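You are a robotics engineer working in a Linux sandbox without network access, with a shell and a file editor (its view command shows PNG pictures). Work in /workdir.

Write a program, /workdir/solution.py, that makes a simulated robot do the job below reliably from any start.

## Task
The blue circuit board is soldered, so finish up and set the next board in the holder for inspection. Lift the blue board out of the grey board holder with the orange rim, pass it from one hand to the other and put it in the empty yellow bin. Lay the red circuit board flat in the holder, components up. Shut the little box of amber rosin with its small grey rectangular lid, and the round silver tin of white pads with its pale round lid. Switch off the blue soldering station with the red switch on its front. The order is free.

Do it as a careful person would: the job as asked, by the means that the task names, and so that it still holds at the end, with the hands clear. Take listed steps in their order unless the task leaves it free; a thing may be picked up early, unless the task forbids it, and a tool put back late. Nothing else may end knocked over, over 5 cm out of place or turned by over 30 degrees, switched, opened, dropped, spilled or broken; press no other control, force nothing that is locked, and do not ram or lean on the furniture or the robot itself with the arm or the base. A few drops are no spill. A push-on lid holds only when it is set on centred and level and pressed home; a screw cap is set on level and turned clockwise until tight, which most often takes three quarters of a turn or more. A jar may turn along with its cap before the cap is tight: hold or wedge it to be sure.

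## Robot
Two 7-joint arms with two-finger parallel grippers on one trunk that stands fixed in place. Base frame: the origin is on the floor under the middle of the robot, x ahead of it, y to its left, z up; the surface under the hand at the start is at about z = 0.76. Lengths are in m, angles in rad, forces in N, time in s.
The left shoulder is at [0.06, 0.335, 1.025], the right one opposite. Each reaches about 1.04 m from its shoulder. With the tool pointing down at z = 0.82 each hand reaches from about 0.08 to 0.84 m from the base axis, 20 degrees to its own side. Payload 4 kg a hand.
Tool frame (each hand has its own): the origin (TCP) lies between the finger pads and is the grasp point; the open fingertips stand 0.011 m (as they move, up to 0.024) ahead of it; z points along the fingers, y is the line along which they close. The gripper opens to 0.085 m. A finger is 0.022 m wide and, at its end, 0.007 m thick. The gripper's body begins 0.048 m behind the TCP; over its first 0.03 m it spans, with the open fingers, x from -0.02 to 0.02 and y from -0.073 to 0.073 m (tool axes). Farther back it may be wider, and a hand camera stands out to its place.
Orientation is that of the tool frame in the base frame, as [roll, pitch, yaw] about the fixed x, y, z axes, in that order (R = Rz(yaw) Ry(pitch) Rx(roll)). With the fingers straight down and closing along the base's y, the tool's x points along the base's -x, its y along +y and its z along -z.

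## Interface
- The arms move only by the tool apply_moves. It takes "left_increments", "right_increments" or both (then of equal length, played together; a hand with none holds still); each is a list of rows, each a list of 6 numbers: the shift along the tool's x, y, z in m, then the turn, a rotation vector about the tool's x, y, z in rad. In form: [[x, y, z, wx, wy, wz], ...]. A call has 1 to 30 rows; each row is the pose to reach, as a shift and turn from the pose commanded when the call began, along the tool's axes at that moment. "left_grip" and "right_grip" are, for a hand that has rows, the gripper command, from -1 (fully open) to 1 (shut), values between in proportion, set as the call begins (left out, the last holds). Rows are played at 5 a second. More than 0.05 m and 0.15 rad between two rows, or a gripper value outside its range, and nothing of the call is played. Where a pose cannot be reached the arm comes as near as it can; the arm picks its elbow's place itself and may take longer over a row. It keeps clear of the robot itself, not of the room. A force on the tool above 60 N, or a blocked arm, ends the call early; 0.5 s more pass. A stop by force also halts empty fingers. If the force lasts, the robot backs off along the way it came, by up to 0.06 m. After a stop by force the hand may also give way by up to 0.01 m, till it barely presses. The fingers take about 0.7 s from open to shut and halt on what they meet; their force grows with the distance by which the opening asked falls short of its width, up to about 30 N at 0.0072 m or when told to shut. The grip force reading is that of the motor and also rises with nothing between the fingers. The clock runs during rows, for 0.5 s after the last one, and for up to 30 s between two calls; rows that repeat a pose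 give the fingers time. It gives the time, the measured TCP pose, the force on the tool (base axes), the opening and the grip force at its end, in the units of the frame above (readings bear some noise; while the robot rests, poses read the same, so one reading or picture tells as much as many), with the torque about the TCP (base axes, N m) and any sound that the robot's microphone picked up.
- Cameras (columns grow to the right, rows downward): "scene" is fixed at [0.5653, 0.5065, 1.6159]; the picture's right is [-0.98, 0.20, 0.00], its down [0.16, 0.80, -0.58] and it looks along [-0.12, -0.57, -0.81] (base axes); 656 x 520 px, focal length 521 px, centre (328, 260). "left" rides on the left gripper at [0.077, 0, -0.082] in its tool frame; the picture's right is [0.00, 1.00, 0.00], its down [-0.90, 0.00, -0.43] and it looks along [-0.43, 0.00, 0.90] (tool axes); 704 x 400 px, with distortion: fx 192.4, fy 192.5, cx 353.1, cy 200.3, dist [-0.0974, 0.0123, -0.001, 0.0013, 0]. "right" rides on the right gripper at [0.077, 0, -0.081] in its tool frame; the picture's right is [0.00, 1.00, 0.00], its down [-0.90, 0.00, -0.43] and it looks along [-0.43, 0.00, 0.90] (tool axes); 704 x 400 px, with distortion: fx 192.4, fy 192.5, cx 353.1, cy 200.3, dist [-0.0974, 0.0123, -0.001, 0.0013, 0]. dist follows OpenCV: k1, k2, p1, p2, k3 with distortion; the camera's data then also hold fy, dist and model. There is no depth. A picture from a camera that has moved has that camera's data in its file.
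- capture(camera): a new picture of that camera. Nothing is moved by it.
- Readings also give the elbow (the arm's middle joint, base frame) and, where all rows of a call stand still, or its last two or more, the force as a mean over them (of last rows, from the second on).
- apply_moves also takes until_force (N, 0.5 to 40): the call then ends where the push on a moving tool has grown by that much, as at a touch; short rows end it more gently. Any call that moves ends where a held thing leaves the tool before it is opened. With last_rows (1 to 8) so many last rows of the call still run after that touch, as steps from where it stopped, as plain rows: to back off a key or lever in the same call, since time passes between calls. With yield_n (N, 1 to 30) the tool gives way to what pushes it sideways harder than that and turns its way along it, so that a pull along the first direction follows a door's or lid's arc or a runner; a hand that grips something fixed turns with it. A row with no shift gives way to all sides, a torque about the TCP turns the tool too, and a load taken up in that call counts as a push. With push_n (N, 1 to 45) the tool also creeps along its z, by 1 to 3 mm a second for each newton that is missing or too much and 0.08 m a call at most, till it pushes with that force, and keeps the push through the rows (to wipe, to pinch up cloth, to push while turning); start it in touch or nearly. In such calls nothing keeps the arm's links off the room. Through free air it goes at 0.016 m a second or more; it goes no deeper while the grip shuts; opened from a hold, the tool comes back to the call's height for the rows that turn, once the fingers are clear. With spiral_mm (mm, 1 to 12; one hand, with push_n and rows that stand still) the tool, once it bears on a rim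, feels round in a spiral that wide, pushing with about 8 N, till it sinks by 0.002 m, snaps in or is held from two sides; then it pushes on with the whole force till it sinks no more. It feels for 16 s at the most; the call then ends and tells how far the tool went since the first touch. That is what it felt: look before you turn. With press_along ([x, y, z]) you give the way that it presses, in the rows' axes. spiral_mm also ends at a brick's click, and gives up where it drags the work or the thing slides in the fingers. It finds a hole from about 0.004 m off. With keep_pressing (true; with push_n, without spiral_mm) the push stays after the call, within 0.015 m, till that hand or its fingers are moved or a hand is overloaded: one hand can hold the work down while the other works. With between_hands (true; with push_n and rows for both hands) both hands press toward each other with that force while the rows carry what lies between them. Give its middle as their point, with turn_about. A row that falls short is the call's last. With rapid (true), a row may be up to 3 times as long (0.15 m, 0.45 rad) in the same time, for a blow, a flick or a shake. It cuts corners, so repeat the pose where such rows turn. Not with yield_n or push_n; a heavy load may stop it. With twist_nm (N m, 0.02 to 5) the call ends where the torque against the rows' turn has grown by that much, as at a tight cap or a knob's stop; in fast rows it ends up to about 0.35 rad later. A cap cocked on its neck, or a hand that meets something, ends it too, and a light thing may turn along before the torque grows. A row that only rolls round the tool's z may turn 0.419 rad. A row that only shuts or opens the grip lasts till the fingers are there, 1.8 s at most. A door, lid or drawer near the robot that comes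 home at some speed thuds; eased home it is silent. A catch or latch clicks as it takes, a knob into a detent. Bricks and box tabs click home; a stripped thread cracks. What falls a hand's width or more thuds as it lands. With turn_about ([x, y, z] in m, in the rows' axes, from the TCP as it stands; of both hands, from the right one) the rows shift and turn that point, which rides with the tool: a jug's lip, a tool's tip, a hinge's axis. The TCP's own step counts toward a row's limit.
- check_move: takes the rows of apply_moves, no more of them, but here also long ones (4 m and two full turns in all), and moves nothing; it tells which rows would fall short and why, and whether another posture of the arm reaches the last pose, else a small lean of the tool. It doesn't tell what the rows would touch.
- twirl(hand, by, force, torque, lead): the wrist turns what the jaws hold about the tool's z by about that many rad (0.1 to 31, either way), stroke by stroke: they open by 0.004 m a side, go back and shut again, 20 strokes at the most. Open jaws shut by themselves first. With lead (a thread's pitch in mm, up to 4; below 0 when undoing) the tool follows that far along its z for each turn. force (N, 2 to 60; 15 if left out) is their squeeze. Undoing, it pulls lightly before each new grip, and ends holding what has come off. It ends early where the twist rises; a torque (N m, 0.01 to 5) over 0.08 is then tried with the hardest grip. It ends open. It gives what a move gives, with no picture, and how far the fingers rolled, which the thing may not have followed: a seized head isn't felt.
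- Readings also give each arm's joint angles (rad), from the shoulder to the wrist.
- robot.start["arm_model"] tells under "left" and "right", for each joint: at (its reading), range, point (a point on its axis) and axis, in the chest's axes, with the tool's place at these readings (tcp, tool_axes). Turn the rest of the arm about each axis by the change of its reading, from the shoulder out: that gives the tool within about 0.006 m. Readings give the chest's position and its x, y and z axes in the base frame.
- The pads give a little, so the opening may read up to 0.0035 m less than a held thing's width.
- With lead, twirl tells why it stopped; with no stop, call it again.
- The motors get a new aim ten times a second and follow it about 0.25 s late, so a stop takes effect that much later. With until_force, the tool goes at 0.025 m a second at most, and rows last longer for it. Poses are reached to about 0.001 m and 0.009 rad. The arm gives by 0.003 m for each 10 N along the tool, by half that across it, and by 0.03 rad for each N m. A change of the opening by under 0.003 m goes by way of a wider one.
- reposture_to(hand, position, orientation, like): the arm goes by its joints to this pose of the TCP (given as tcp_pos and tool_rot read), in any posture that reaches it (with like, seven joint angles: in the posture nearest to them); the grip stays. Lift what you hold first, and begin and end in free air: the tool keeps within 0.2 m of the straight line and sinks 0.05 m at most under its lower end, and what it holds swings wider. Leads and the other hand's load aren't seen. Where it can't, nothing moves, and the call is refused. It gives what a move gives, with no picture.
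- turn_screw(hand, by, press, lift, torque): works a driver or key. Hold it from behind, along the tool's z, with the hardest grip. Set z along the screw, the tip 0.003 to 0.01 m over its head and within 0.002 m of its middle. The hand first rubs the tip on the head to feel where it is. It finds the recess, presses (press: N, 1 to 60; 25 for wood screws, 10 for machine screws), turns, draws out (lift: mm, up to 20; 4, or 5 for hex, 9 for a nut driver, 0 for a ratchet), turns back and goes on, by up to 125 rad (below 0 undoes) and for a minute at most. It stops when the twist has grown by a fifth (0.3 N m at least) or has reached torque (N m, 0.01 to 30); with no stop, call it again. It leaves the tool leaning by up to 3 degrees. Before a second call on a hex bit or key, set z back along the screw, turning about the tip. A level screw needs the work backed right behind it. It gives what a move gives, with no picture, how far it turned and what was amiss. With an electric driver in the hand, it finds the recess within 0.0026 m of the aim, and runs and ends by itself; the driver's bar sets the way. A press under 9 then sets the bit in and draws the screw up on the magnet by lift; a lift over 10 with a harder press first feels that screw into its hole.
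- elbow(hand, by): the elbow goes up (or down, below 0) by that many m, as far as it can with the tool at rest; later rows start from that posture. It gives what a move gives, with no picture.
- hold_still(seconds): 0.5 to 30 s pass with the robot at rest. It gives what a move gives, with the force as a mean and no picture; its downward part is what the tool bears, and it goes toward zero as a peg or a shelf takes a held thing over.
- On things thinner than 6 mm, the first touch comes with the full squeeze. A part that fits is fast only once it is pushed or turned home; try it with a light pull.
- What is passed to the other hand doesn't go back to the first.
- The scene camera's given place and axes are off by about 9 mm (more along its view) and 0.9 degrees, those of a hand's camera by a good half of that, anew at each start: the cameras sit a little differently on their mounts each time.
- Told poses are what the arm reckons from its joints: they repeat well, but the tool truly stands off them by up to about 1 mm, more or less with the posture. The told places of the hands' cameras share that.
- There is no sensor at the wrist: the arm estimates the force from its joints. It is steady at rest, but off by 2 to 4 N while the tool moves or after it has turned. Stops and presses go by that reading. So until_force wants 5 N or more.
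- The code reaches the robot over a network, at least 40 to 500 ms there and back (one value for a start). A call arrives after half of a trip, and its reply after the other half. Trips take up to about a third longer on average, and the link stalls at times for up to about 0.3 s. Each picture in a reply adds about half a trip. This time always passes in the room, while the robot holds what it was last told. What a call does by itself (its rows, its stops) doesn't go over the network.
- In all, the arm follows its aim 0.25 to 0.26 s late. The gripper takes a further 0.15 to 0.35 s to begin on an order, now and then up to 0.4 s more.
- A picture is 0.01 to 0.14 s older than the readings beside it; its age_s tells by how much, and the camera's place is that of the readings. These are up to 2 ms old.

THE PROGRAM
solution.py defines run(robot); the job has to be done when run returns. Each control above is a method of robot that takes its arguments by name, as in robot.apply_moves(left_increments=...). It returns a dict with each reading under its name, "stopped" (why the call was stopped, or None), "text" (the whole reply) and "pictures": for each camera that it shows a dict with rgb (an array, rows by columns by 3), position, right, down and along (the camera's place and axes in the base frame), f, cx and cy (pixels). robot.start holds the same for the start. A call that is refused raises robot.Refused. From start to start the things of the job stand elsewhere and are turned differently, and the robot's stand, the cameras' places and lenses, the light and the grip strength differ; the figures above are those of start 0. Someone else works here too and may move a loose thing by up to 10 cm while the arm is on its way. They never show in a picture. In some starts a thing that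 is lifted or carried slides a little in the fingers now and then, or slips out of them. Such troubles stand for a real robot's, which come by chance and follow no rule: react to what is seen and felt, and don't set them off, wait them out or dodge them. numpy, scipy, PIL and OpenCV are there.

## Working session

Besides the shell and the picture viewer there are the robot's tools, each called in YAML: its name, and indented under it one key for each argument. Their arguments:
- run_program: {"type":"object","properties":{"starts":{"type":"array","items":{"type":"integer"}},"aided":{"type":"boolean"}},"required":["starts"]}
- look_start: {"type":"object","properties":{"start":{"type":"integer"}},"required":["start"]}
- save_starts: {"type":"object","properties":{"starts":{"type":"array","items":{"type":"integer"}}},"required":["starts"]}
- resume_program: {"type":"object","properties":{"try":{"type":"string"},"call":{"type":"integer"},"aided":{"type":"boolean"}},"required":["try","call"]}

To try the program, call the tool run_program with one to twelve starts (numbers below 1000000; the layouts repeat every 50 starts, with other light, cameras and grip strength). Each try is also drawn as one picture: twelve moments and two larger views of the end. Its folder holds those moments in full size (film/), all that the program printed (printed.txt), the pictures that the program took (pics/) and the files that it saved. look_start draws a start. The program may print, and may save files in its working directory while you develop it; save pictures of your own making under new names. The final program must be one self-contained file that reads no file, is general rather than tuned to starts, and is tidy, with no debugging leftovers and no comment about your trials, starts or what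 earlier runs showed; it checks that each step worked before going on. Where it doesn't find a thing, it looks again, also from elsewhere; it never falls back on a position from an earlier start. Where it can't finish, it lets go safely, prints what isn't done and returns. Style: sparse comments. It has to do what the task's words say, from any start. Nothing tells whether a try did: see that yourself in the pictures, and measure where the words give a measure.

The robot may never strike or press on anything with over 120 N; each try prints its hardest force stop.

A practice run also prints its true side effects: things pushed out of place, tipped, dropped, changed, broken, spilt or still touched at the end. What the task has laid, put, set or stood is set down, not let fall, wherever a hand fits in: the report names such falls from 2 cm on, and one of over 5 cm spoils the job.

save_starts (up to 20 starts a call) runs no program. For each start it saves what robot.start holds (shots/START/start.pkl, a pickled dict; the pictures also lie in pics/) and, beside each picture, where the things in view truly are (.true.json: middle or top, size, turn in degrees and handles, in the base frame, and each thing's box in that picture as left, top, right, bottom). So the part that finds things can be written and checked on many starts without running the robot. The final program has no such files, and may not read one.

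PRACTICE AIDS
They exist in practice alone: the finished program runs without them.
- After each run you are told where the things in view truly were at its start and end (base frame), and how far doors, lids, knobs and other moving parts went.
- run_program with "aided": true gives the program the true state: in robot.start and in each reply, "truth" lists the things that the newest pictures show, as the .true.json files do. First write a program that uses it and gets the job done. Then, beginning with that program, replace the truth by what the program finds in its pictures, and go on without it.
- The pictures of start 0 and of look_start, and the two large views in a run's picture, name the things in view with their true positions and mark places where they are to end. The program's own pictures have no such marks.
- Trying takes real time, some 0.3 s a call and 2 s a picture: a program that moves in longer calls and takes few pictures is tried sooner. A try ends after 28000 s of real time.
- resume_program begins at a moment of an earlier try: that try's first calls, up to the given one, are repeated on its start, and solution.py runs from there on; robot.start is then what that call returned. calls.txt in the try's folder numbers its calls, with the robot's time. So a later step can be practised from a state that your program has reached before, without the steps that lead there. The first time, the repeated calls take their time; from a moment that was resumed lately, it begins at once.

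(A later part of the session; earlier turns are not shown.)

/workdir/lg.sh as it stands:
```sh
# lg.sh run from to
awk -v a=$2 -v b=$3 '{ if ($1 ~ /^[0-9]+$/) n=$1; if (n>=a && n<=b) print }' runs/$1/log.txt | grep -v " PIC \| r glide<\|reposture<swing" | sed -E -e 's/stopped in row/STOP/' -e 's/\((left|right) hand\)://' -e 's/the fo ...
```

View /workdir/v/a.png

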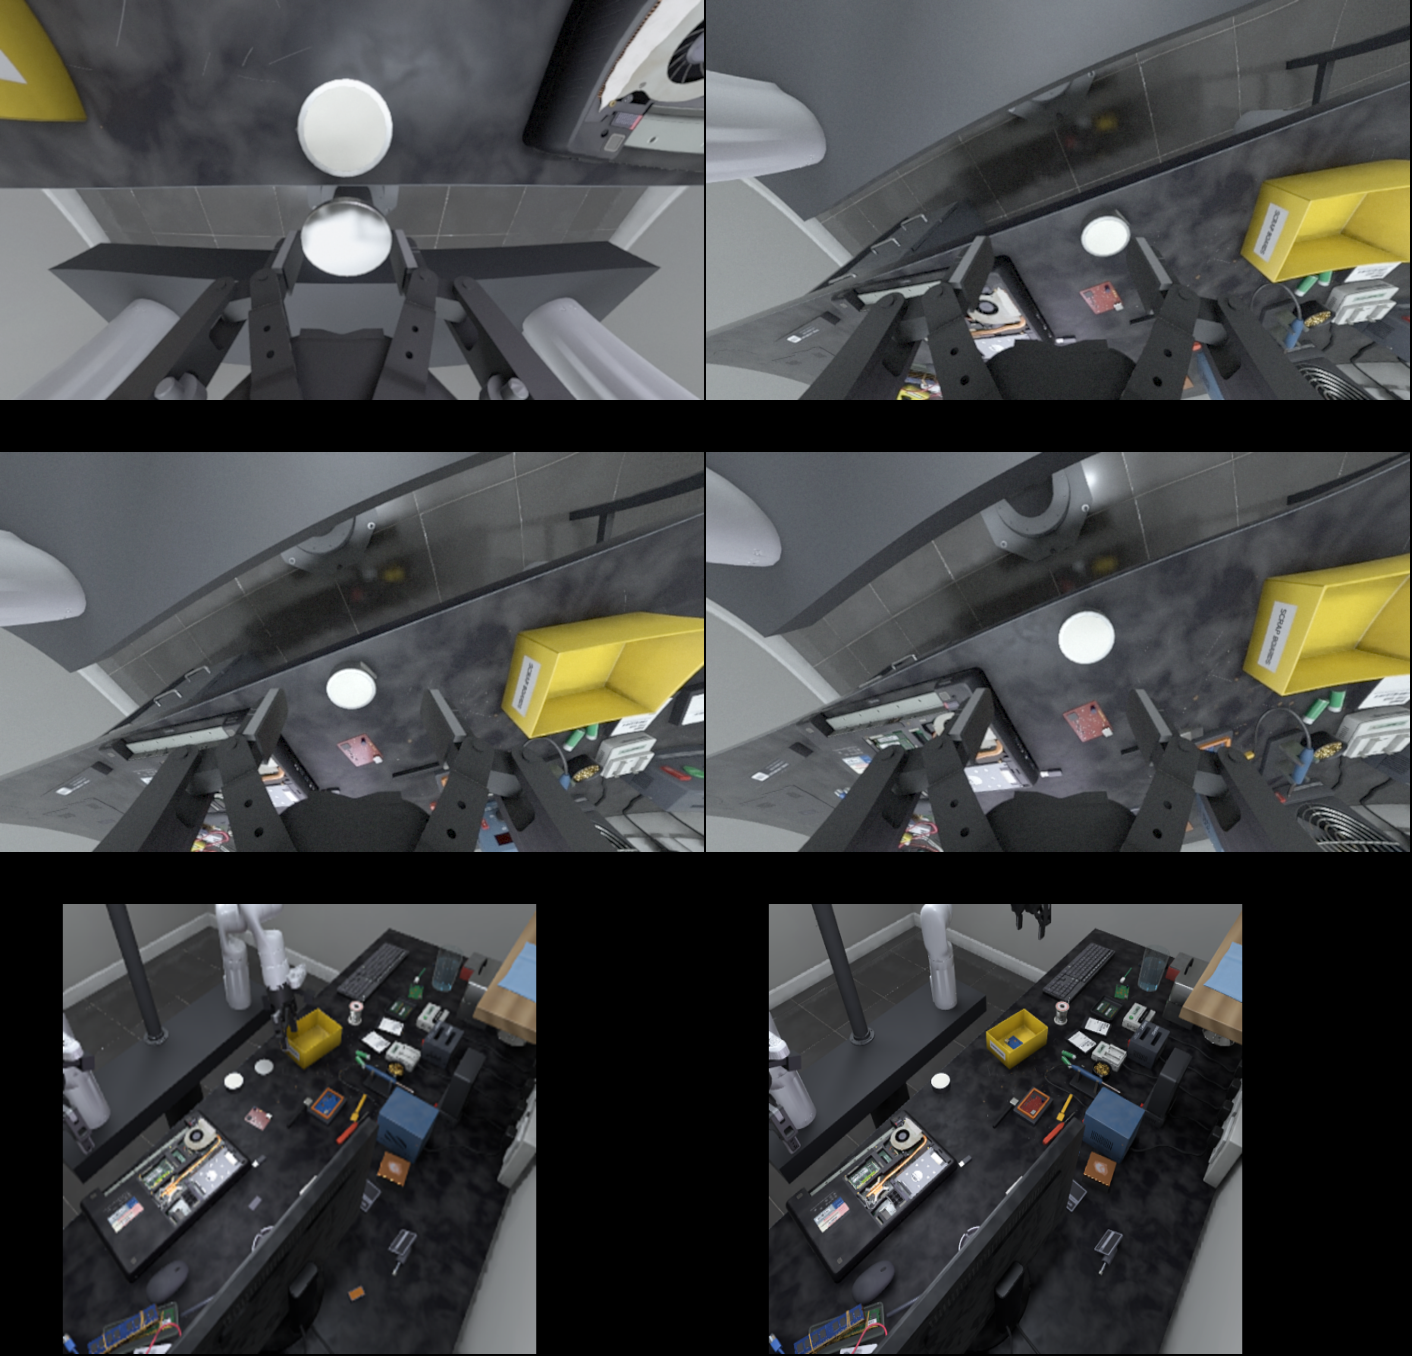

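```bash
cd /workdir && sh lg.sh 038_start109 505 575 190 | head -90; echo ......; sh lg.sh 038_start80 546 556 190
```

```text
505 1058s r move<rake<fetch_rosin 626.8 -218.6 809.8 | -0.93 0.47 F -0.9 -0.2 -2.5 w 15.5 q -0.2 0.9 -0.3 2.2 0.4 -0.7 0.2
506 1060s r move<rake<fetch_rosin 599.2 -232.7 805.6 | 3.13 -1.13 0.48 F 0.1 -0.9 -2.4 w 15.5 q -0.3 1.1 -0.2 2.3 0.5 -1.2 0.3
508 1067s r move<glide<look_from 576.8 -154.2 821.0 | -1.15 -0.08 F 0.2 -0.4 -2.6 w 15.5 q 0.3 1.1 -0.5 2.3 -0.7 -1.6 0.3
511 1073s r move<glide<look_from 593.8 -64.9 820.8 | -1.15 -0.08 F 0.9 -1.3 -1.6 w 15.5 q 0.4 1.1 -0.6 2.0 -0.9 -1.5 0.4
  ## rec rosin box 721.2 -133.4 759.9 yaw 117.8 tilt 0.0 ERR -1.8 -1.4 0.4 yaw 0.8 tt 0 shares [1.0, 0.36]
515 1086s r move<glide<lay_down 615.9 29.1 794.0 | 2.44 -1.04 2.07 F 1.0 -1.8 -0.7 w 15.5 q -0.1 1.2 -0.5 1.7 1.5 -0.7 0.1
516 1089s r feel<land<lay_down 616.4 28.9 782.5 | 2.43 -1.05 2.08 F -0.9 2.8 1.6 w 15.5 q -0.1 1.2 -0.5 1.7 1.4 -0.7 0.1 STOP 14  touch
517 1091s r grip<let_go<lay_down 615.8 29.0 784.2 | 2.43 -1.04 2.07 F -0.1 2.5 2.8 w 26.5 q -0.1 1.2 -0.4 1.7 1.4 -0.7 0.1
518 1092s r let_go<lay_down<return_driver 615.2 29.4 812.5 | 2.44 -1.04 2.07 F -0.7 1.2 -1.8 w 26.5 q -0.1 1.1 -0.5 1.7 1.5 -0.7 0.1
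519 1094s r rise<untwist<travel 615.7 29.5 889.5 | 2.44 -1.04 2.07 F -0.4 2.2 -1.4 w 26.5 q -0.1 1.0 -0.5 1.7 1.6 -0.7 -0.1
520 1098s r untwist<travel<glide 479.5 -165.0 1022.2 | 2.44 -1.04 2.07 F 0.8 2.1 -1.0 w 26.5 q -0.6 0.5 -0.4 2.1 1.9 -1.1 -0.3
521 1099s r take_posture<untwist<travel 480.1 -168.2 1020.3 | 2.51 -0.85 1.76 F 0.1 1.9 -1.0 w 26.5 q -0.5 0.2 -0.4 2.3 1.7 -0.8 -0.3
522 1102s r take_posture<untwist<travel 479.4 -167.3 1019.5 | 2.48 -0.66 1.50 F -0.1 1.3 -2.2 w 26.5 q -0.3 0.0 -0.5 2.4 1.3 -0.4 -0.3
523 1104s r take_posture<untwist<travel 480.4 -167.4 1020.1 | 2.57 -0.56 1.15 F 0.3 1.5 -2.6 w 26.5 q -0.1 0.0 -0.6 2.3 1.0 0.2 -0.4
524 1106s r take_posture<untwist<travel 479.8 -167.2 1020.1 | 2.81 -0.43 0.67 F -0.8 1.0 -1.6 w 26.5 q 0.2 0.1 -0.4 2.0 0.5 0.7 -0.4
525 1108s r take_posture<untwist<travel 480.0 -167.8 1019.6 | 3.02 -0.23 0.27 F -2.6 0.4 -2.3 w 26.5 q 0.3 0.2 -0.2 1.7 0.2 1.0 -0.4
526 1110s r take_posture<untwist<travel 479.9 -167.4 1019.8 | 0.00 -0.00 F -2.4 1.0 -3.1 w 26.5 q 0.4 0.4 -0.0 1.5 0.0 1.3 -0.4
529 1117s r move<swing<travel 684.3 -4.1 899.8 | 3.09 -0.60 -0.99 F -1.7 0.9 -1.3 w 26.5 q 0.7 1.4 0.7 0.0 -0.0 1.8 -1.6 right hand out of reach, approached as far as the arm can: row 4 (row
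530 1119s r move<swing<travel 685.4 -3.3 898.4 | 3.10 -0.60 -0.99 F -1.1 1.6 -2.1 w 26.5 q 0.7 1.4 0.7 0.1 -0.0 1.8 -1.6 right hand out of reach, approached as far as the arm can: row 1 (row
531 1120s r move<swing<travel 685.5 -2.7 897.4 | 3.11 -0.61 -1.01 F -1.3 1.1 -2.8 w 26.5 q 0.7 1.4 0.7 0.0 -0.1 1.8 -1.6 right hand out of reach, approached as far as the arm can: row 1 (row
!! shut the rosin box: the right hand did not arrive (out of reach)
532 1122s r grip<peer<shut_rosin 685.5 -2.5 897.3 | 3.11 -0.61 -1.01 F -0.8 1.4 -2.3 w 18.5 q 0.7 1.4 0.7 0.0 -0.1 1.8 -1.6
533 1124s r move<swing<travel 639.5 -52.4 895.6 | -3.04 -0.69 -0.73 F 0.6 1.7 -2.1 w 18.5 q 1.1 0.9 0.7 1.4 0.1 0.8 -1.5
536 1132s r move<travel<glide 546.2 -152.2 820.6 | -1.15 -0.08 F -0.7 1.9 0.0 w 18.5 q 1.5 1.4 1.1 2.4 -0.1 -0.7 -1.3
538 1136s r move<glide<look_from 576.7 -154.7 821.6 | -1.15 -0.08 F -0.2 0.9 -1.4 w 18.5 q 1.4 1.4 1.1 2.3 -0.1 -0.7 -1.3
541 1142s r move<glide<look_from 592.8 -65.1 820.7 | -1.15 -0.08 F -1.5 0.1 -1.0 w 18.5 q 1.6 1.4 1.1 2.1 -0.2 -0.4 -1.3
  ## rec rosin box 721.7 -134.2 760.0 yaw 118.0 tilt 0.0 ERR -1.3 -2.2 0.5 yaw 1.0 tt 0 shares [1.0]
543 1145s r rise<untwist<travel 593.1 -65.6 890.2 | -1.15 -0.08 F 0.0 1.2 -2.7 w 18.5 q 1.6 1.2 1.2 2.1 -0.0 -0.3 -1.2
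544 1152s r untwist<travel<glide 479.7 -167.3 1019.8 | -1.15 -0.08 F -0.9 1.3 -0.7 w 18.5 q 1.2 0.2 0.3 2.5 -1.2 -0.9 0.4
545 1154s r take_posture<untwist<travel 479.7 -167.7 1020.0 | -2.67 -0.93 -0.47 F -1.0 0.7 -0.8 w 18.5 q 1.0 0.1 0.4 2.5 -1.0 -0.6 0.3
546 1156s r take_posture<untwist<travel 480.1 -167.7 1020.2 | -2.57 -0.70 -0.49 F -1.5 0.5 -0.4 w 18.5 q 0.9 -0.0 0.4 2.4 -0.8 -0.2 0.2
547 1158s r take_posture<untwist<travel 480.2 -167.7 1020.0 | -2.64 -0.52 -0.35 F -2.1 1.3 1.2 w 18.5 q 0.8 -0.0 0.5 2.2 -0.6 0.3 0.0
548 1160s r take_posture<untwist<travel 480.3 -167.8 1020.2 | -2.82 -0.34 -0.15 F -1.7 1.6 0.1 w 18.5 q 0.5 0.1 0.3 2.0 -0.3 0.7 -0.1
549 1162s r take_posture<untwist<travel 479.7 -168.1 1019.5 | -2.99 -0.16 -0.03 F -1.3 1.4 -0.9 w 18.5 q 0.4 0.2 0.1 1.7 -0.1 1.0 -0.2
550 1164s r take_posture<untwist<travel 479.9 -167.3 1019.9 | 0.00 0.00 F -1.9 1.4 -1.6 w 18.5 q 0.4 0.4 0.0 1.5 0.0 1.3 -0.4
553 1171s r move<swing<travel 684.9 -4.3 899.3 | 3.09 -0.60 -0.99 F -1.2 1.7 -2.6 w 18.5 q 0.7 1.4 0.6 0.0 0.0 1.8 -1.6 right hand out of reach, approached as far as the arm can: row 4 (row 
554 1172s r move<swing<travel 685.7 -3.5 897.4 | 3.10 -0.60 -1.00 F -1.7 1.1 -2.3 w 18.5 q 0.7 1.4 0.6 0.0 0.0 1.8 -1.6 right hand out of reach, approached as far as the arm can: row 1 (row 
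555 1174s r move<swing<travel 686.7 -2.4 897.0 | 3.11 -0.61 -1.00 F -0.7 0.5 -1.4 w 18.5 q 0.7 1.4 0.6 0.0 0.0 1.8 -1.6 right hand out of reach, approached as far as the arm can: row 1 (row 
!! shut the rosin box: the right hand did not arrive (out of reach)
556 1175s r grip<peer<shut_rosin 686.7 -2.4 896.8 | 3.11 -0.61 -1.00 F -0.5 0.6 -0.4 w 18.5 q 0.7 1.4 0.6 0.0 0.0 1.8 -1.6
557 1178s r move<swing<travel 640.4 -52.9 894.7 | -3.04 -0.69 -0.74 F -1.5 1.6 -1.1 w 18.5 q 1.1 0.9 0.7 1.4 0.2 0.8 -1.5
560 1185s r move<travel<glide 547.7 -153.0 821.0 | -3.13 -1.15 -0.08 F -1.2 0.4 -1.0 w 18.5 q 1.5 1.4 1.1 2.4 -0.2 -0.7 -1.3
562 1190s r move<glide<look_from 577.4 -155.3 821.0 | -3.13 -1.15 -0.08 F -1.9 0.7 -1.7 w 18.5 q 1.4 1.4 1.1 2.3 -0.1 -0.7 -1.3
565 1196s r move<glide<look_from 593.8 -65.9 821.1 | -3.13 -1.15 -0.08 F -1.1 1.9 -1.6 w 18.5 q 1.6 1.4 1.1 2.1 -0.2 -0.4 -1.3
  ## rec rosin box 721.8 -134.2 759.9 yaw 117.8 tilt 0.0 ERR -1.2 -2.2 0.4 yaw 0.8 tt 0 shares [1.0, 0.35]
567 1198s r rise<untwist<travel 593.4 -66.7 890.0 | -3.13 -1.15 -0.08 F -1.1 0.2 -1.1 w 18.5 q 1.6 1.2 1.2 2.1 -0.1 -0.3 -1.2
568 1203s r untwist<travel<glide 480.0 -167.9 1019.7 | -3.13 -1.15 -0.08 F -0.2 1.9 -1.1 w 18.5 q 1.9 0.6 1.4 2.5 -0.6 -0.4 -0.2
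569 1205s r take_posture<untwist<travel 482.9 -165.2 1023.2 | -2.57 -0.86 -0.56 F -1.4 1.4 -0.7 w 18.5 q 2.0 0.2 1.6 2.5 -0.5 -0.3 -0.3
570 1208s r take_posture<untwist<travel 479.9 -167.5 1020.3 | -2.59 -0.47 -0.45 F -1.9 1.3 -0.6 w 18.5 q 1.4 -0.1 1.1 2.2 -0.4 0.2 -0.3
571 1210s r take_posture<untwist<travel 480.1 -168.2 1019.9 | -2.81 -0.41 -0.26 F -2.2 2.5 0.1 w 18.5 q 1.1 0.1 0.8 2.1 -0.2 0.5 -0.3
572 1212s r take_posture<untwist<travel 480.3 -167.2 1020.4 | -2.98 -0.29 -0.13 F -2.9 1.0 -2.1 w 18.5 q 0.8 0.2 0.5 1.9 -0.1 0.8 -0.3
573 1213s r take_posture<untwist<travel 480.1 -167.3 1020.1 | -3.09 -0.15 -0.05 F -1.6 1.2 -0.1 w 18.5 q 0.6 0.3 0.3 1.7 -0.1 1.1 -0.3
574 1215s r take_posture<untwist<travel 479.5 -167.7 1020.0 | -0.00 -0.00 F -1.5 1.5 -1.5 w 18.5 q 0.4 0.4 0.0 1.5 -0.0 1.3 -0.4
......
546 838s r feel<grip_flats<scoop 722.8 33.4 790.6 | -1.16 1.43 F 2.0 1.1 8.9 w 15.6 q -0.3 1.6 -1.2 1.0 -0.0 0.6 1.6
547 840s r feel<grip_flats<scoop 722.9 33.2 788.7 | 3.13 -1.17 1.44 F -0.3 2.3 16.4 w 15.6 q -0.3 1.6 -1.2 1.0 -0.0 0.6 1.7
548 842s r feel<grip_flats<scoop 723.1 32.7 785.6 | 3.13 -1.15 1.45 F 0.2 2.2 23.7 w 15.6 q -0.3 1.6 -1.1 1.0 -0.0 0.6 1.6
549 843s r grip<scoop<borrow_driver 723.0 32.1 785.3 | 3.13 -1.16 1.44 F 0.7 2.2 23.1 w 15.6 q -0.3 1.6 -1.1 1.0 -0.0 0.6 1.7
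550 845s r move<scoop<borrow_driver 719.5 21.7 785.3 | -1.15 1.43 F 0.0 3.9 13.3 w 15.6 q -0.3 1.6 -1.1 1.0 -0.0 0.7 1.7
551 846s r move<scoop<borrow_driver 720.1 19.6 785.6 | 3.13 -1.14 1.45 F -1.5 1.8 4.0 w 15.6 q -0.3 1.6 -1.1 1.0 0.0 0.7 1.6
552 848s r move<scoop<borrow_driver 721.6 19.0 789.4 | 3.13 -1.13 1.44 F -0.6 -0.2 -3.3 w 15.6 q -0.3 1.6 -1.1 1.0 0.0 0.7 1.6
!! shut the rosin box: the right hand did not arrive (out of reach)
554 853s r move<glide<lay_down 717.5 32.9 793.7 | 2.45 -1.04 2.05 F -0.4 -1.2 -1.3 w 15.6 q -0.3 1.6 -1.2 1.2 0.1 0.4 1.9
555 856s r feel<land<lay_down 717.9 32.8 784.4 | 2.45 -1.04 2.05 F -1.0 -1.7 1.2 w 15.6 q -0.3 1.6 -1.2 1.2 0.1 0.4 1.9 STOP 11  touch
556 858s r feel<land<lay_down 717.9 32.8 784.3 | 2.43 -1.04 2.07 F 0.2 0.2 1.5 w 15.6 q -0.3 1.6 -1.2 1.2 0.1 0.4 1.9 STOP 7  touch
```

```bash
cd /workdir && cat dev/log.py | head -60; grep -h "out of reach" runs/038_start109/log.txt | head -3; head -c 1500 runs/038_start109/calls.txt; grep -n "^529\| 529" runs/038_start109/calls.txt | head -3 | cut -c1-600
```

```text
import pickle as _pk, sys as _sys, traceback as _tb
class Log:
    def __init__(s, robot):
        s.r=robot; s.start=robot.start; s.Refused=robot.Refused; s.T={}; s.shots=[]; s.state=dict(robot.start); s.n=0; s.note(robot.start)
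        s.f=open('log.txt','w')
    def note(s,o):
        for t in o.get('truth') or []: s.T[t['name']]=t
    def say(s,*a):
        s.f.write(' '.join(map(str,a))+'\n'); s.f.flush()
    def true(s,n,say=True):
        t=s.T[n]
        if say: s.say('   TRUE',n,[t.get(k) for k in('centre','yaw','tilt','foot_top_z','now')])
        return shift(t['centre'][0],t['centre'][1],t['foot_top_z'][0] if 'foot_top_z' in t else t['centre'][2])@turn(z=np.radians(t.get('yaw') or 0))
    def __getattr__(s,name):
        def f(**k):
            s.n+=1
            who='<'.join(x.name for x in _tb.extract_stack()[-2:-8:-1] if x.name not in('call','play','run','<module>','<lambda>','<listcomp>','_run_code','go','attempt','rec','ml','_run_module_code','run_path','main'))
            try: o=getattr(s.r,name)(**k)
            except Exception as e:
                s.say(s.n,who,'REFUSED',e); raise
            s.note(o); s.state.update(o)
            if name=='capture':
                c=k['camera']; p=dict(o['pictures'][c]); p['rgb']=cv2.imencode('.png',np.asarray(p['rgb']))[1]; p.update(cam=c,n=s.n,who=who,truth=dict(s.T),state={a:b for a,b in s.state.items() if a not in('pictures','text','arm_model','truth')})
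                s.shots.append(p); s.say(s.n,'PIC',c,who)
            else:
                h=k.get('hand') or ('left' if 'left_increments' in k else 'right')
                ex=[l[:110] for l in o['text'].split('\n') if l.strip() and not l.startswith(('t:','left_','right_','chest','left joints','right joints','truth'))]
                s.say(s.n,'%.0fs'%o['t'],h[0],who,' '.join('%.1f'%(x*1000) for x in o[h+'_tcp_pos']),'|',*['%.2f'%x for x in o[h+'_tool_rot']],'F',*o[h+'_ft_force'],'w %.1f'%(o[h+'_width']*1000),'q',*['%.1f'%x for x in o[h+'_joint angles']],*ex)
            return o
        return f
    def close(s):
        _pk.dump(s.shots,open('shots.pkl','wb')); s.f.close(); print(' '*3000)
413 817s r glide<rake<fetch_rosin<shut_rosin 528.2 -208.5 827.1 | -3.14 -1.13 -0.03 F 0.4 0.4 -2.0 w 15.5 q 0.1 1.2 -0.7 2.5 -0.6 -1.9 0.3 right hand out of reach, approached as far as the arm can: row 26 (row 26: joint 4 at its end (1 is at the sho
467 965s r glide<look_from<peer<rake 558.2 -244.9 823.0 | -3.13 -1.13 0.20 F 1.0 -0.7 -2.2 w 15.5 q -0.6 1.4 -1.0 2.5 -0.0 -1.6 1.1 right hand out of reach, approached as far as the arm can: row 14 (row 14: joint 4 at its end (1 is at the sho
529 1117s r move<swing<travel<glide 684.3 -4.1 899.8 | 3.09 -0.60 -0.99 F -1.7 0.9 -1.3 w 26.5 q 0.7 1.4 0.7 0.0 -0.0 1.8 -1.6 right hand out of reach, approached as far as the arm can: row 4 (row 4: joint 4 at its end (1 is at the shoul
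1 2.8 s reposture_to
2 4.6 s reposture_to
3 6.1 s reposture_to
4 7.6 s reposture_to
5 10.8 s reposture_to
6 12.5 s reposture_to
7 14.1 s reposture_to
8 15.8 s reposture_to
9 17.1 s apply_moves
10 18.8 s reposture_to
11 20.6 s reposture_to
12 22.0 s reposture_to
13 23.5 s reposture_to
14 23.8 s capture
15 25.4 s reposture_to
16 27.0 s reposture_to
17 27.3 s capture
18 28.8 s reposture_to
19 30.2 s reposture_to
20 30.5 s capture
21 32.4 s reposture_to
22 34.2 s reposture_to
23 36.0 s reposture_to
24 36.3 s capture
25 39.0 s reposture_to
26 41.6 s reposture_to
27 41.9 s capture
28 44.2 s reposture_to
29 46.5 s reposture_to
30 48.8 s reposture_to
31 49.1 s capture
32 51.1 s reposture_to
33 53.2 s reposture_to
34 53.5 s capture
35 56.2 s reposture_to
36 58.7 s reposture_to
37 61.1 s reposture_to
38 61.4 s capture
39 65.0 s apply_moves
40 67.4 s reposture_to
41 69.8 s reposture_to
42 72.2 s reposture_to
43 74.8 s reposture_to
44 77.4 s reposture_to
45 80.1 s reposture_to
46 82.8 s reposture_to
47 84.1 s apply_moves
48 85.7 s reposture_to
49 87.2 s reposture_to
50 88.7 s reposture_to
51 89.0 s capture
52 90.9 s reposture_to
53 92.6 s reposture_to
54 92.9 s capture
55 94.6 s reposture_to
56 96.2 s reposture_to
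57 96.5 s capture
58 99.1 s reposture_to
59 101.5 s reposture_to
60 101.8 s capture
61 103.5 s reposture_to
62 105.1 s reposture_to
63 105.4 s capture
64 107.8 s reposture_to
65 110.1 s reposture_to
66 112.5 s reposture_to
67 112.8 s capture
68 115.0 s reposture_to
69 116.9 s r292:292 529.5 s apply_moves
293:293 529.8 s capture
529:529 1117.2 s apply_moves
```

```bash
cd /workdir && grep -rh --include=*.txt "commanded" runs | sed -E 's/.*(stopped|out of reach)/\1/' | sed -E 's/[0-9.]+/N/g' | sort | uniq -c | sort -rn | head -20 | cut -c1-260; grep -rh --include=printed.txt "out of reach, appr" runs | head -3 | cut -c1-500
```

```text
    279 stopped in row N (left hand): the force on the tool changed by as much as was asked; the commanded pose now l
    222 stopped in row N (right hand): the force on the tool changed by as much as was asked; the commanded pose now 
    202 stopped in row N (right hand): the force on the tool changed by as much as was asked; the commanded pose now l
    146 stopped in row N (left hand): the force on the tool changed by as much as was asked; the commanded pose now li
     32 stopped in row N (left hand): the force on the tool changed by as much as was asked; the commanded pose now lies on the row's line, as far along as the tool got"])
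     30 stopped in row N (right hand): the held thing left the tool; the commanded pose is now the measured one
     27 stopped (right hand): the held thing left the tool; the commanded pose is now the measured one
     27 stopped (left hand): the held thing left the tool; the commanded pose is now the measured one
     18 stopped in row N (right hand): the held thing left the tool; the commanded pose is now the measured one)
     10 stopped in row N (left hand): the held thing left the tool; the commanded pose is now the measured one)
      7 stopped in row N (right hand): the force on the tool changed by as much as was asked; the commanded pose now lies on the row's line, as far along as the tool got"])
      6 stopped in row N (left hand): the held thing left the tool; the commanded pose is now the measured one
      4 stopped in row N (left hand): the force on the tool changed by as much as was asked; the commanded pose now lies on the row's line, as far along as the tool got [N, N, N] w N q [N, N, -N, N, N, N, N] []
      4 stopped in row N (left hand): the force on the tool changed by as much as was asked; the commanded pose now lies on the row's line, as far along as the tool got [-N, N, N] w N q [N, N, -N, N, N, N, N] []
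      2 stopped in row N (left hand): the force on the tool changed by as much as was asked; the commanded pose now lies on the row's line, as far along as the tool got [-N, -N, N] w N q [N, N, -N, N, N, N, N] []
      1 stopped in row N (left hand): the force on the tool changed by as much as was asked; the commanded pose now lies on the row's line, as far along as the tool got [N, N, -N] w N q [N, N, -N, N, N, N, N] []
      1 stopped in row N (left hand): the force on the tool changed by as much as was asked; the commanded pose now lies on the row's line, as far along as the tool got [N, -N, N] w N q [N, N, -N, N, N, N, N] []
```

```bash
cd /workdir && sh lg.sh 038_start109 106 130 170; cat dev/t30.py; python3 dev/t30.py 27 | tail -80
```

```text
107 214s r move<travel<inspect 299.4 123.0 890.4 | -0.00 1.67 F -3.3 -1.5 1.4 w 85.3 q 1.1 0.6 -0.0 1.5 0.0 1.0 0.6
  ## rec tin lid 268.7 118.3 760.1 yaw -0.1 tilt 0.0 ERR -1.3 -1.7 0.6 yaw 0.0 tt 0 shares [1.0, 0.58, 0.19, 0.18, 0.52]
110 218s r move<travel<pick 268.3 118.5 808.2 | -0.00 1.57 F -3.1 -1.8 1.6 w 73.3 q 1.1 0.7 -0.0 1.7 0.0 0.8 0.4
  ## fit:pick tin lid 269.0 118.1 760.1 yaw -3.7 tilt 0.0 ERR -1.0 -1.9 0.6 yaw 0.0 tt 0 shares [1.0]
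  ## fit:pick tin lid 268.9 118.2 760.1 yaw 0.6 tilt 0.0 ERR -1.1 -1.8 0.6 yaw 0.0 tt 0 shares [1.0]
112 220s r move<settle<pick 268.6 118.1 787.2 | 0.00 1.58 F -3.5 -1.2 1.1 w 73.3 q 1.1 0.8 -0.0 1.7 0.0 0.7 0.4
113 222s r feel<pick<shut 268.9 118.4 774.8 | 0.00 1.58 F 1.1 -1.7 1.3 w 73.3 q 1.1 0.8 -0.0 1.7 0.0 0.7 0.4 STOP 8  touch
114 223s r move<pick<shut 268.9 118.2 778.1 | 0.00 1.58 F 1.3 0.1 -2.1 w 73.3 q 1.1 0.8 -0.0 1.7 0.0 0.7 0.4
115 230s r grip<pick<shut 270.5 121.3 786.2 | -0.00 1.58 F 1.2 -2.0 14.3 w 0.8 q 1.1 0.8 -0.0 1.7 0.0 0.7 0.4
116 233s r grip<pick<shut 270.4 121.2 786.7 | -0.00 1.58 F -0.2 0.5 -1.1 w 73.5 q 1.1 0.8 -0.0 1.7 0.0 0.7 0.4
!! shut the tin: the fingers missed the tin lid
117 234s r rise<travel<inspect 269.1 118.0 882.0 | -0.00 1.58 F -0.5 0.1 -0.2 w 73.5 q 1.1 0.6 -0.0 1.6 0.0 1.0 0.4
119 237s r move<travel<inspect 238.4 118.2 890.3 | -0.00 1.58 F 0.7 -0.7 -1.6 w 85.3 q 1.2 0.6 -0.1 1.6 0.0 1.0 0.4
122 240s r move<travel<inspect 298.5 118.8 890.3 | -0.00 1.58 F 0.1 0.2 -0.9 w 85.3 q 1.1 0.6 -0.0 1.5 0.0 1.0 0.5
  ## rec tin lid 273.2 121.1 760.0 yaw -0.0 tilt 0.0 ERR -0.8 -1.9 0.5 yaw 0.0 tt 0 shares [1.0, 0.58, 0.2, 0.16, 0.17]
125 244s r move<travel<pick 273.5 121.0 808.3 | -0.00 1.57 F -0.1 -0.2 -0.7 w 73.3 q 1.1 0.7 -0.0 1.6 0.0 0.8 0.4
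  ## fit:pick tin lid 273.3 120.9 760.0 yaw 4.2 tilt 0.0 ERR -0.7 -2.1 0.5 yaw 0.0 tt 0 shares [1.0]
  ## fit:pick tin lid 273.2 121.0 760.1 yaw 2.8 tilt 0.0 ERR -0.8 -2.0 0.6 yaw 0.0 tt 0 shares [1.0]
127 246s r move<settle<pick 272.9 120.6 787.1 | 0.00 1.62 F -0.1 -0.3 -0.6 w 73.3 q 1.1 0.8 -0.0 1.7 0.0 0.7 0.5
128 248s r settle<pick<shut 273.4 121.6 787.0 | 0.00 1.62 F 0.8 -0.6 0.4 w 73.3 q 1.1 0.8 -0.0 1.7 0.0 0.7 0.5
129 249s r settle<pick<shut 273.5 121.2 787.7 | 0.00 1.62 F -0.4 -0.9 -0.7 w 73.3 q 1.1 0.8 -0.0 1.7 0.1 0.7 0.4
130 252s r feel<pick<shut 273.4 120.6 774.6 | 0.00 1.62 F 1.6 1.1 2.1 w 73.3 q 1.1 0.8 -0.0 1.7 0.1 0.7 0.4 STOP 8  touch
import glob,re,sys
out=[]
for f in sorted(glob.glob('/workdir/runs/0*/log.txt')):
    if int(f.split('/')[-2][:3])<int(sys.argv[1]): continue
    L=[l for l in open(f) if l[0].isdigit()]
    for i,l in enumerate(L[:-2]):
        if ' feel<pick<shut<shut_tin' in l:
            def P(l):
                a=l.split(); k=a.index('|'); return a[2],[float(x) for x in a[k-3:k]],[float(x) for x in a[k+1:k+4]],float(a[a.index('w')+1]),float(a[a.index('F')+3])
            j=next((j for j in range(i+1,min(i+5,len(L))) if 'grip<pick' in L[j]),None)
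            if not j: continue
            t,m,g=P(l),P(L[j-1]),P(L[j])
            out.append((g[3]>55,t[0],round(t[2][2],1),'%s %s yaw %.1f touch %.1f F%.1f %s at %.1f after %.1f F%.1f w %.1f'%(f.split('/')[-2][1:].replace('_start','.'),t[0],t[2][2],t[1][2],t[4],'touch' in l,m[1][2],g[1][2],g[4],g[3])))
for o in sorted(out): print(o[-1])
36.126 l yaw -1.8 touch 775.3 F0.2 False at 778.1 after 778.9 F0.9 w 62.4
30.81 l yaw -1.2 touch 775.5 F3.3 False at 778.4 after 778.8 F0.5 w 62.0
30.63 l yaw -0.4 touch 775.3 F1.7 False at 778.9 after 778.9 F2.8 w 62.0
28.32 l yaw -0.1 touch 775.4 F0.2 False at 778.8 after 779.0 F1.3 w 62.9
27.20 l yaw -0.0 touch 775.1 F-0.7 False at 777.9 after 778.8 F-2.0 w 62.8
27.3 l yaw 0.0 touch 775.2 F-0.2 False at 778.4 after 778.6 F-2.2 w 62.8
28.27 l yaw -0.0 touch 775.3 F1.6 False at 778.5 after 778.7 F1.1 w 62.6
28.28 l yaw 0.0 touch 775.3 F1.3 False at 778.1 after 778.5 F-0.4 w 62.9
29.30 l yaw 0.0 touch 775.2 F0.1 False at 778.3 after 778.5 F-0.6 w 62.7
29.37 l yaw 0.0 touch 775.1 F2.1 False at 778.8 after 779.0 F2.9 w 62.9
29.39 l yaw 0.0 touch 775.3 F2.7 False at 778.3 after 778.4 F0.5 w 62.9
29.5 l yaw 0.0 touch 775.2 F-0.1 False at 778.3 after 778.7 F-0.7 w 62.8
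30.77 l yaw 0.0 touch 775.4 F1.4 False at 778.5 after 779.3 F1.1 w 62.8
36.55 l yaw -0.0 touch 775.5 F0.7 False at 778.3 after 778.8 F-1.1 w 62.7
36.80 l yaw 0.0 touch 775.4 F1.4 False at 778.3 after 778.9 F1.3 w 62.9
38.53 l yaw -0.0 touch 775.4 F2.2 False at 778.5 after 779.2 F4.9 w 62.8
38.80 l yaw 0.0 touch 775.4 F-0.6 False at 778.6 after 779.0 F1.2 w 62.9
27.6 l yaw 0.1 touch 775.1 F0.0 False at 778.4 after 778.8 F-0.8 w 62.4
27.11 l yaw 0.4 touch 775.3 F0.9 False at 778.3 after 778.6 F-0.7 w 62.0
30.59 l yaw 0.4 touch 775.0 F0.3 False at 778.3 after 778.6 F-1.4 w 62.9
28.18 l yaw 0.6 touch 775.1 F1.6 False at 778.6 after 778.9 F-0.3 w 62.7
29.34 l yaw 0.8 touch 774.9 F0.1 False at 778.0 after 778.5 F1.2 w 60.8
30.88 l yaw 0.9 touch 775.4 F2.7 False at 778.5 after 779.0 F3.8 w 62.1
29.34 l yaw 1.1 touch 774.9 F1.5 False at 778.3 after 778.4 F-1.2 w 62.3
28.31 l yaw 1.2 touch 775.5 F0.1 False at 778.6 after 778.9 F-1.2 w 62.4
30.59 l yaw 1.2 touch 775.1 F0.2 False at 778.5 after 778.5 F-0.5 w 61.9
36.131 l yaw 1.2 touch 775.5 F1.2 False at 778.8 after 778.8 F-0.5 w 62.3
29.34 l yaw 1.4 touch 774.7 F0.2 False at 777.9 after 778.3 F-0.9 w 62.3
38.80 r yaw -2.9 touch 789.7 F1.2 False at 796.2 after 796.3 F-0.2 w 59.3
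30.62 r yaw -0.8 touch 793.8 F1.4 False at 800.9 after 801.0 F2.4 w 60.7
38.80 r yaw 0.3 touch 789.2 F-0.4 False at 795.9 after 796.3 F-3.8 w 60.0
38.80 r yaw 0.3 touch 789.4 F0.9 False at 796.1 after 796.2 F-2.2 w 59.7
28.36 r yaw 0.8 touch 775.1 F-0.3 False at 778.3 after 778.6 F1.7 w 60.7
30.62 r yaw 0.8 touch 794.3 F2.3 False at 802.0 after 802.0 F1.4 w 62.1
30.86 r yaw 0.8 touch 775.2 F1.7 False at 778.8 after 779.1 F1.4 w 60.8
38.80 r yaw 0.8 touch 789.4 F0.4 False at 796.9 after 797.0 F-2.9 w 59.7
27.14 r yaw 1.2 touch 775.1 F-1.4 False at 778.4 after 778.9 F-0.6 w 62.1
38.60 r yaw 1.2 touch 775.0 F-0.1 False at 777.7 after 778.2 F0.3 w 62.3
38.80 r yaw 1.2 touch 788.3 F0.4 False at 795.6 after 795.5 F-1.9 w 58.0
38.80 r yaw 1.2 touch 789.5 F0.4 False at 796.7 after 796.6 F-1.6 w 58.0
38.80 r yaw 1.3 touch 788.6 F-0.2 False at 795.3 after 795.7 F0.3 w 59.3
38.80 r yaw 1.3 touch 789.4 F0.3 False at 796.0 after 796.2 F-3.0 w 59.7
38.80 r yaw 1.3 touch 789.7 F0.8 False at 796.2 after 796.4 F-2.0 w 59.7
27.10 r yaw 1.4 touch 774.3 F-0.6 False at 777.5 after 778.0 F1.4 w 61.1
38.80 r yaw 1.4 touch 789.2 F0.3 False at 796.0 after 796.5 F-1.1 w 59.7
38.80 r yaw 1.4 touch 789.6 F0.8 False at 797.1 after 797.4 F1.4 w 59.7
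28.24 r yaw 1.5 touch 775.1 F0.6 False at 778.4 after 778.6 F-1.3 w 62.8
29.21 r yaw 1.5 touch 775.2 F1.2 False at 778.5 after 778.5 F0.6 w 62.4
30.74 r yaw 1.5 touch 775.0 F1.0 False at 778.2 after 778.4 F1.0 w 62.7
27.15 r yaw 1.6 touch 775.9 F1.2 False at 779.1 after 779.2 F-2.1 w 62.6
27.16 r yaw 1.6 touch 775.3 F1.0 False at 778.7 after 779.1 F2.4 w 62.9
27.16 r yaw 1.6 touch 775.4 F-0.4 False at 778.5 after 779.0 F-1.1 w 62.9
27.17 r yaw 1.6 touch 775.1 F0.8 False at 777.9 after 778.5 F-2.0 w 62.7
28.22 r yaw 1.6 touch 775.3 F1.1 False at 778.3 after 778.5 F-0.4 w 62.9
28.23 r yaw 1.6 touch 775.1 F2.0 False at 778.4 after 778.6 F0.7 w 62.7
28.25 r yaw 1.6 touch 775.1 F1.1 False at 778.3 after 778.5 F-0.7 w 62.8
28.29 r yaw 1.6 touch 775.3 F0.3 False at 778.3 after 778.6 F-0.5 w 62.7
29.12 r yaw 1.6 touch 775.4 F1.3 False at 779.2 after 779.2 F-0.7 w 62.8
29.35 r yaw 1.6 touch 775.6 F-0.2 False at 778.8 after 779.0 F0.3 w 62.9
29.38 r yaw 1.6 touch 775.2 F0.7 False at 778.4 after 778.6 F-0.5 w 62.8
29.9 r yaw 1.6 touch 775.2 F1.9 False at 778.3 after 778.6 F1.2 w 62.9
30.117 r yaw 1.6 touch 775.0 F1.0 False at 778.0 after 778.2 F0.0 w 62.9
30.21 r yaw 1.6 touch 775.0 F2.2 False at 778.5 after 778.4 F1.1 w 62.9
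30.62 r yaw 1.6 touch 775.5 F2.8 False at 778.5 after 778.8 F0.5 w 62.8
30.71 r yaw 1.6 touch 775.5 F0.8 False at 778.4 after 778.6 F-1.8 w 62.6
30.76 r yaw 1.6 touch 774.8 F-0.2 False at 777.9 after 778.1 F-0.2 w 62.6
36.109 r yaw 1.6 touch 774.7 F1.8 False at 778.1 after 778.1 F0.0 w 62.8
36.112 r yaw 1.6 touch 775.5 F2.2 False at 778.6 after 778.6 F-1.2 w 62.6
36.121 r yaw 1.6 touch 775.9 F1.6 False at 779.1 after 779.2 F-0.1 w 62.8
36.124 r yaw 1.6 touch 775.3 F0.6 False at 778.8 after 779.3 F3.6 w 62.8
36.126 r yaw 1.6 touch 775.6 F1.2 False at 778.6 after 779.1 F-0.6 w 62.8
36.138 r yaw 1.6 touch 775.5 F1.1 False at 778.5 after 778.8 F-0.4 w 62.8
38.109 r yaw 1.6 touch 774.6 F2.1 False at 777.9 after 778.2 F0.3 w 62.4
38.121 r yaw 1.6 touch 775.6 F1.4 False at 779.1 after 779.3 F-0.1 w 62.8
38.62 r yaw 1.6 touch 775.3 F-0.3 False at 778.5 after 778.6 F-0.4 w 62.8
38.74 r yaw 1.6 touch 775.2 F-0.6 False at 778.3 after 778.5 F-2.6 w 62.7
38.76 r yaw 1.6 touch 774.5 F2.1 False at 777.9 after 778.0 F1.6 w 62.6
36.167 r yaw 1.7 touch 775.3 F1.6 False at 778.2 after 778.8 F1.2 w 62.0
29.25 r yaw 1.8 touch 775.3 F1.3 False at 778.6 after 778.6 F2.3 w 61.6
27.7 r yaw 2.0 touch 775.8 F0.3 False at 778.8 after 779.1 F-1.3 w 61.9
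```

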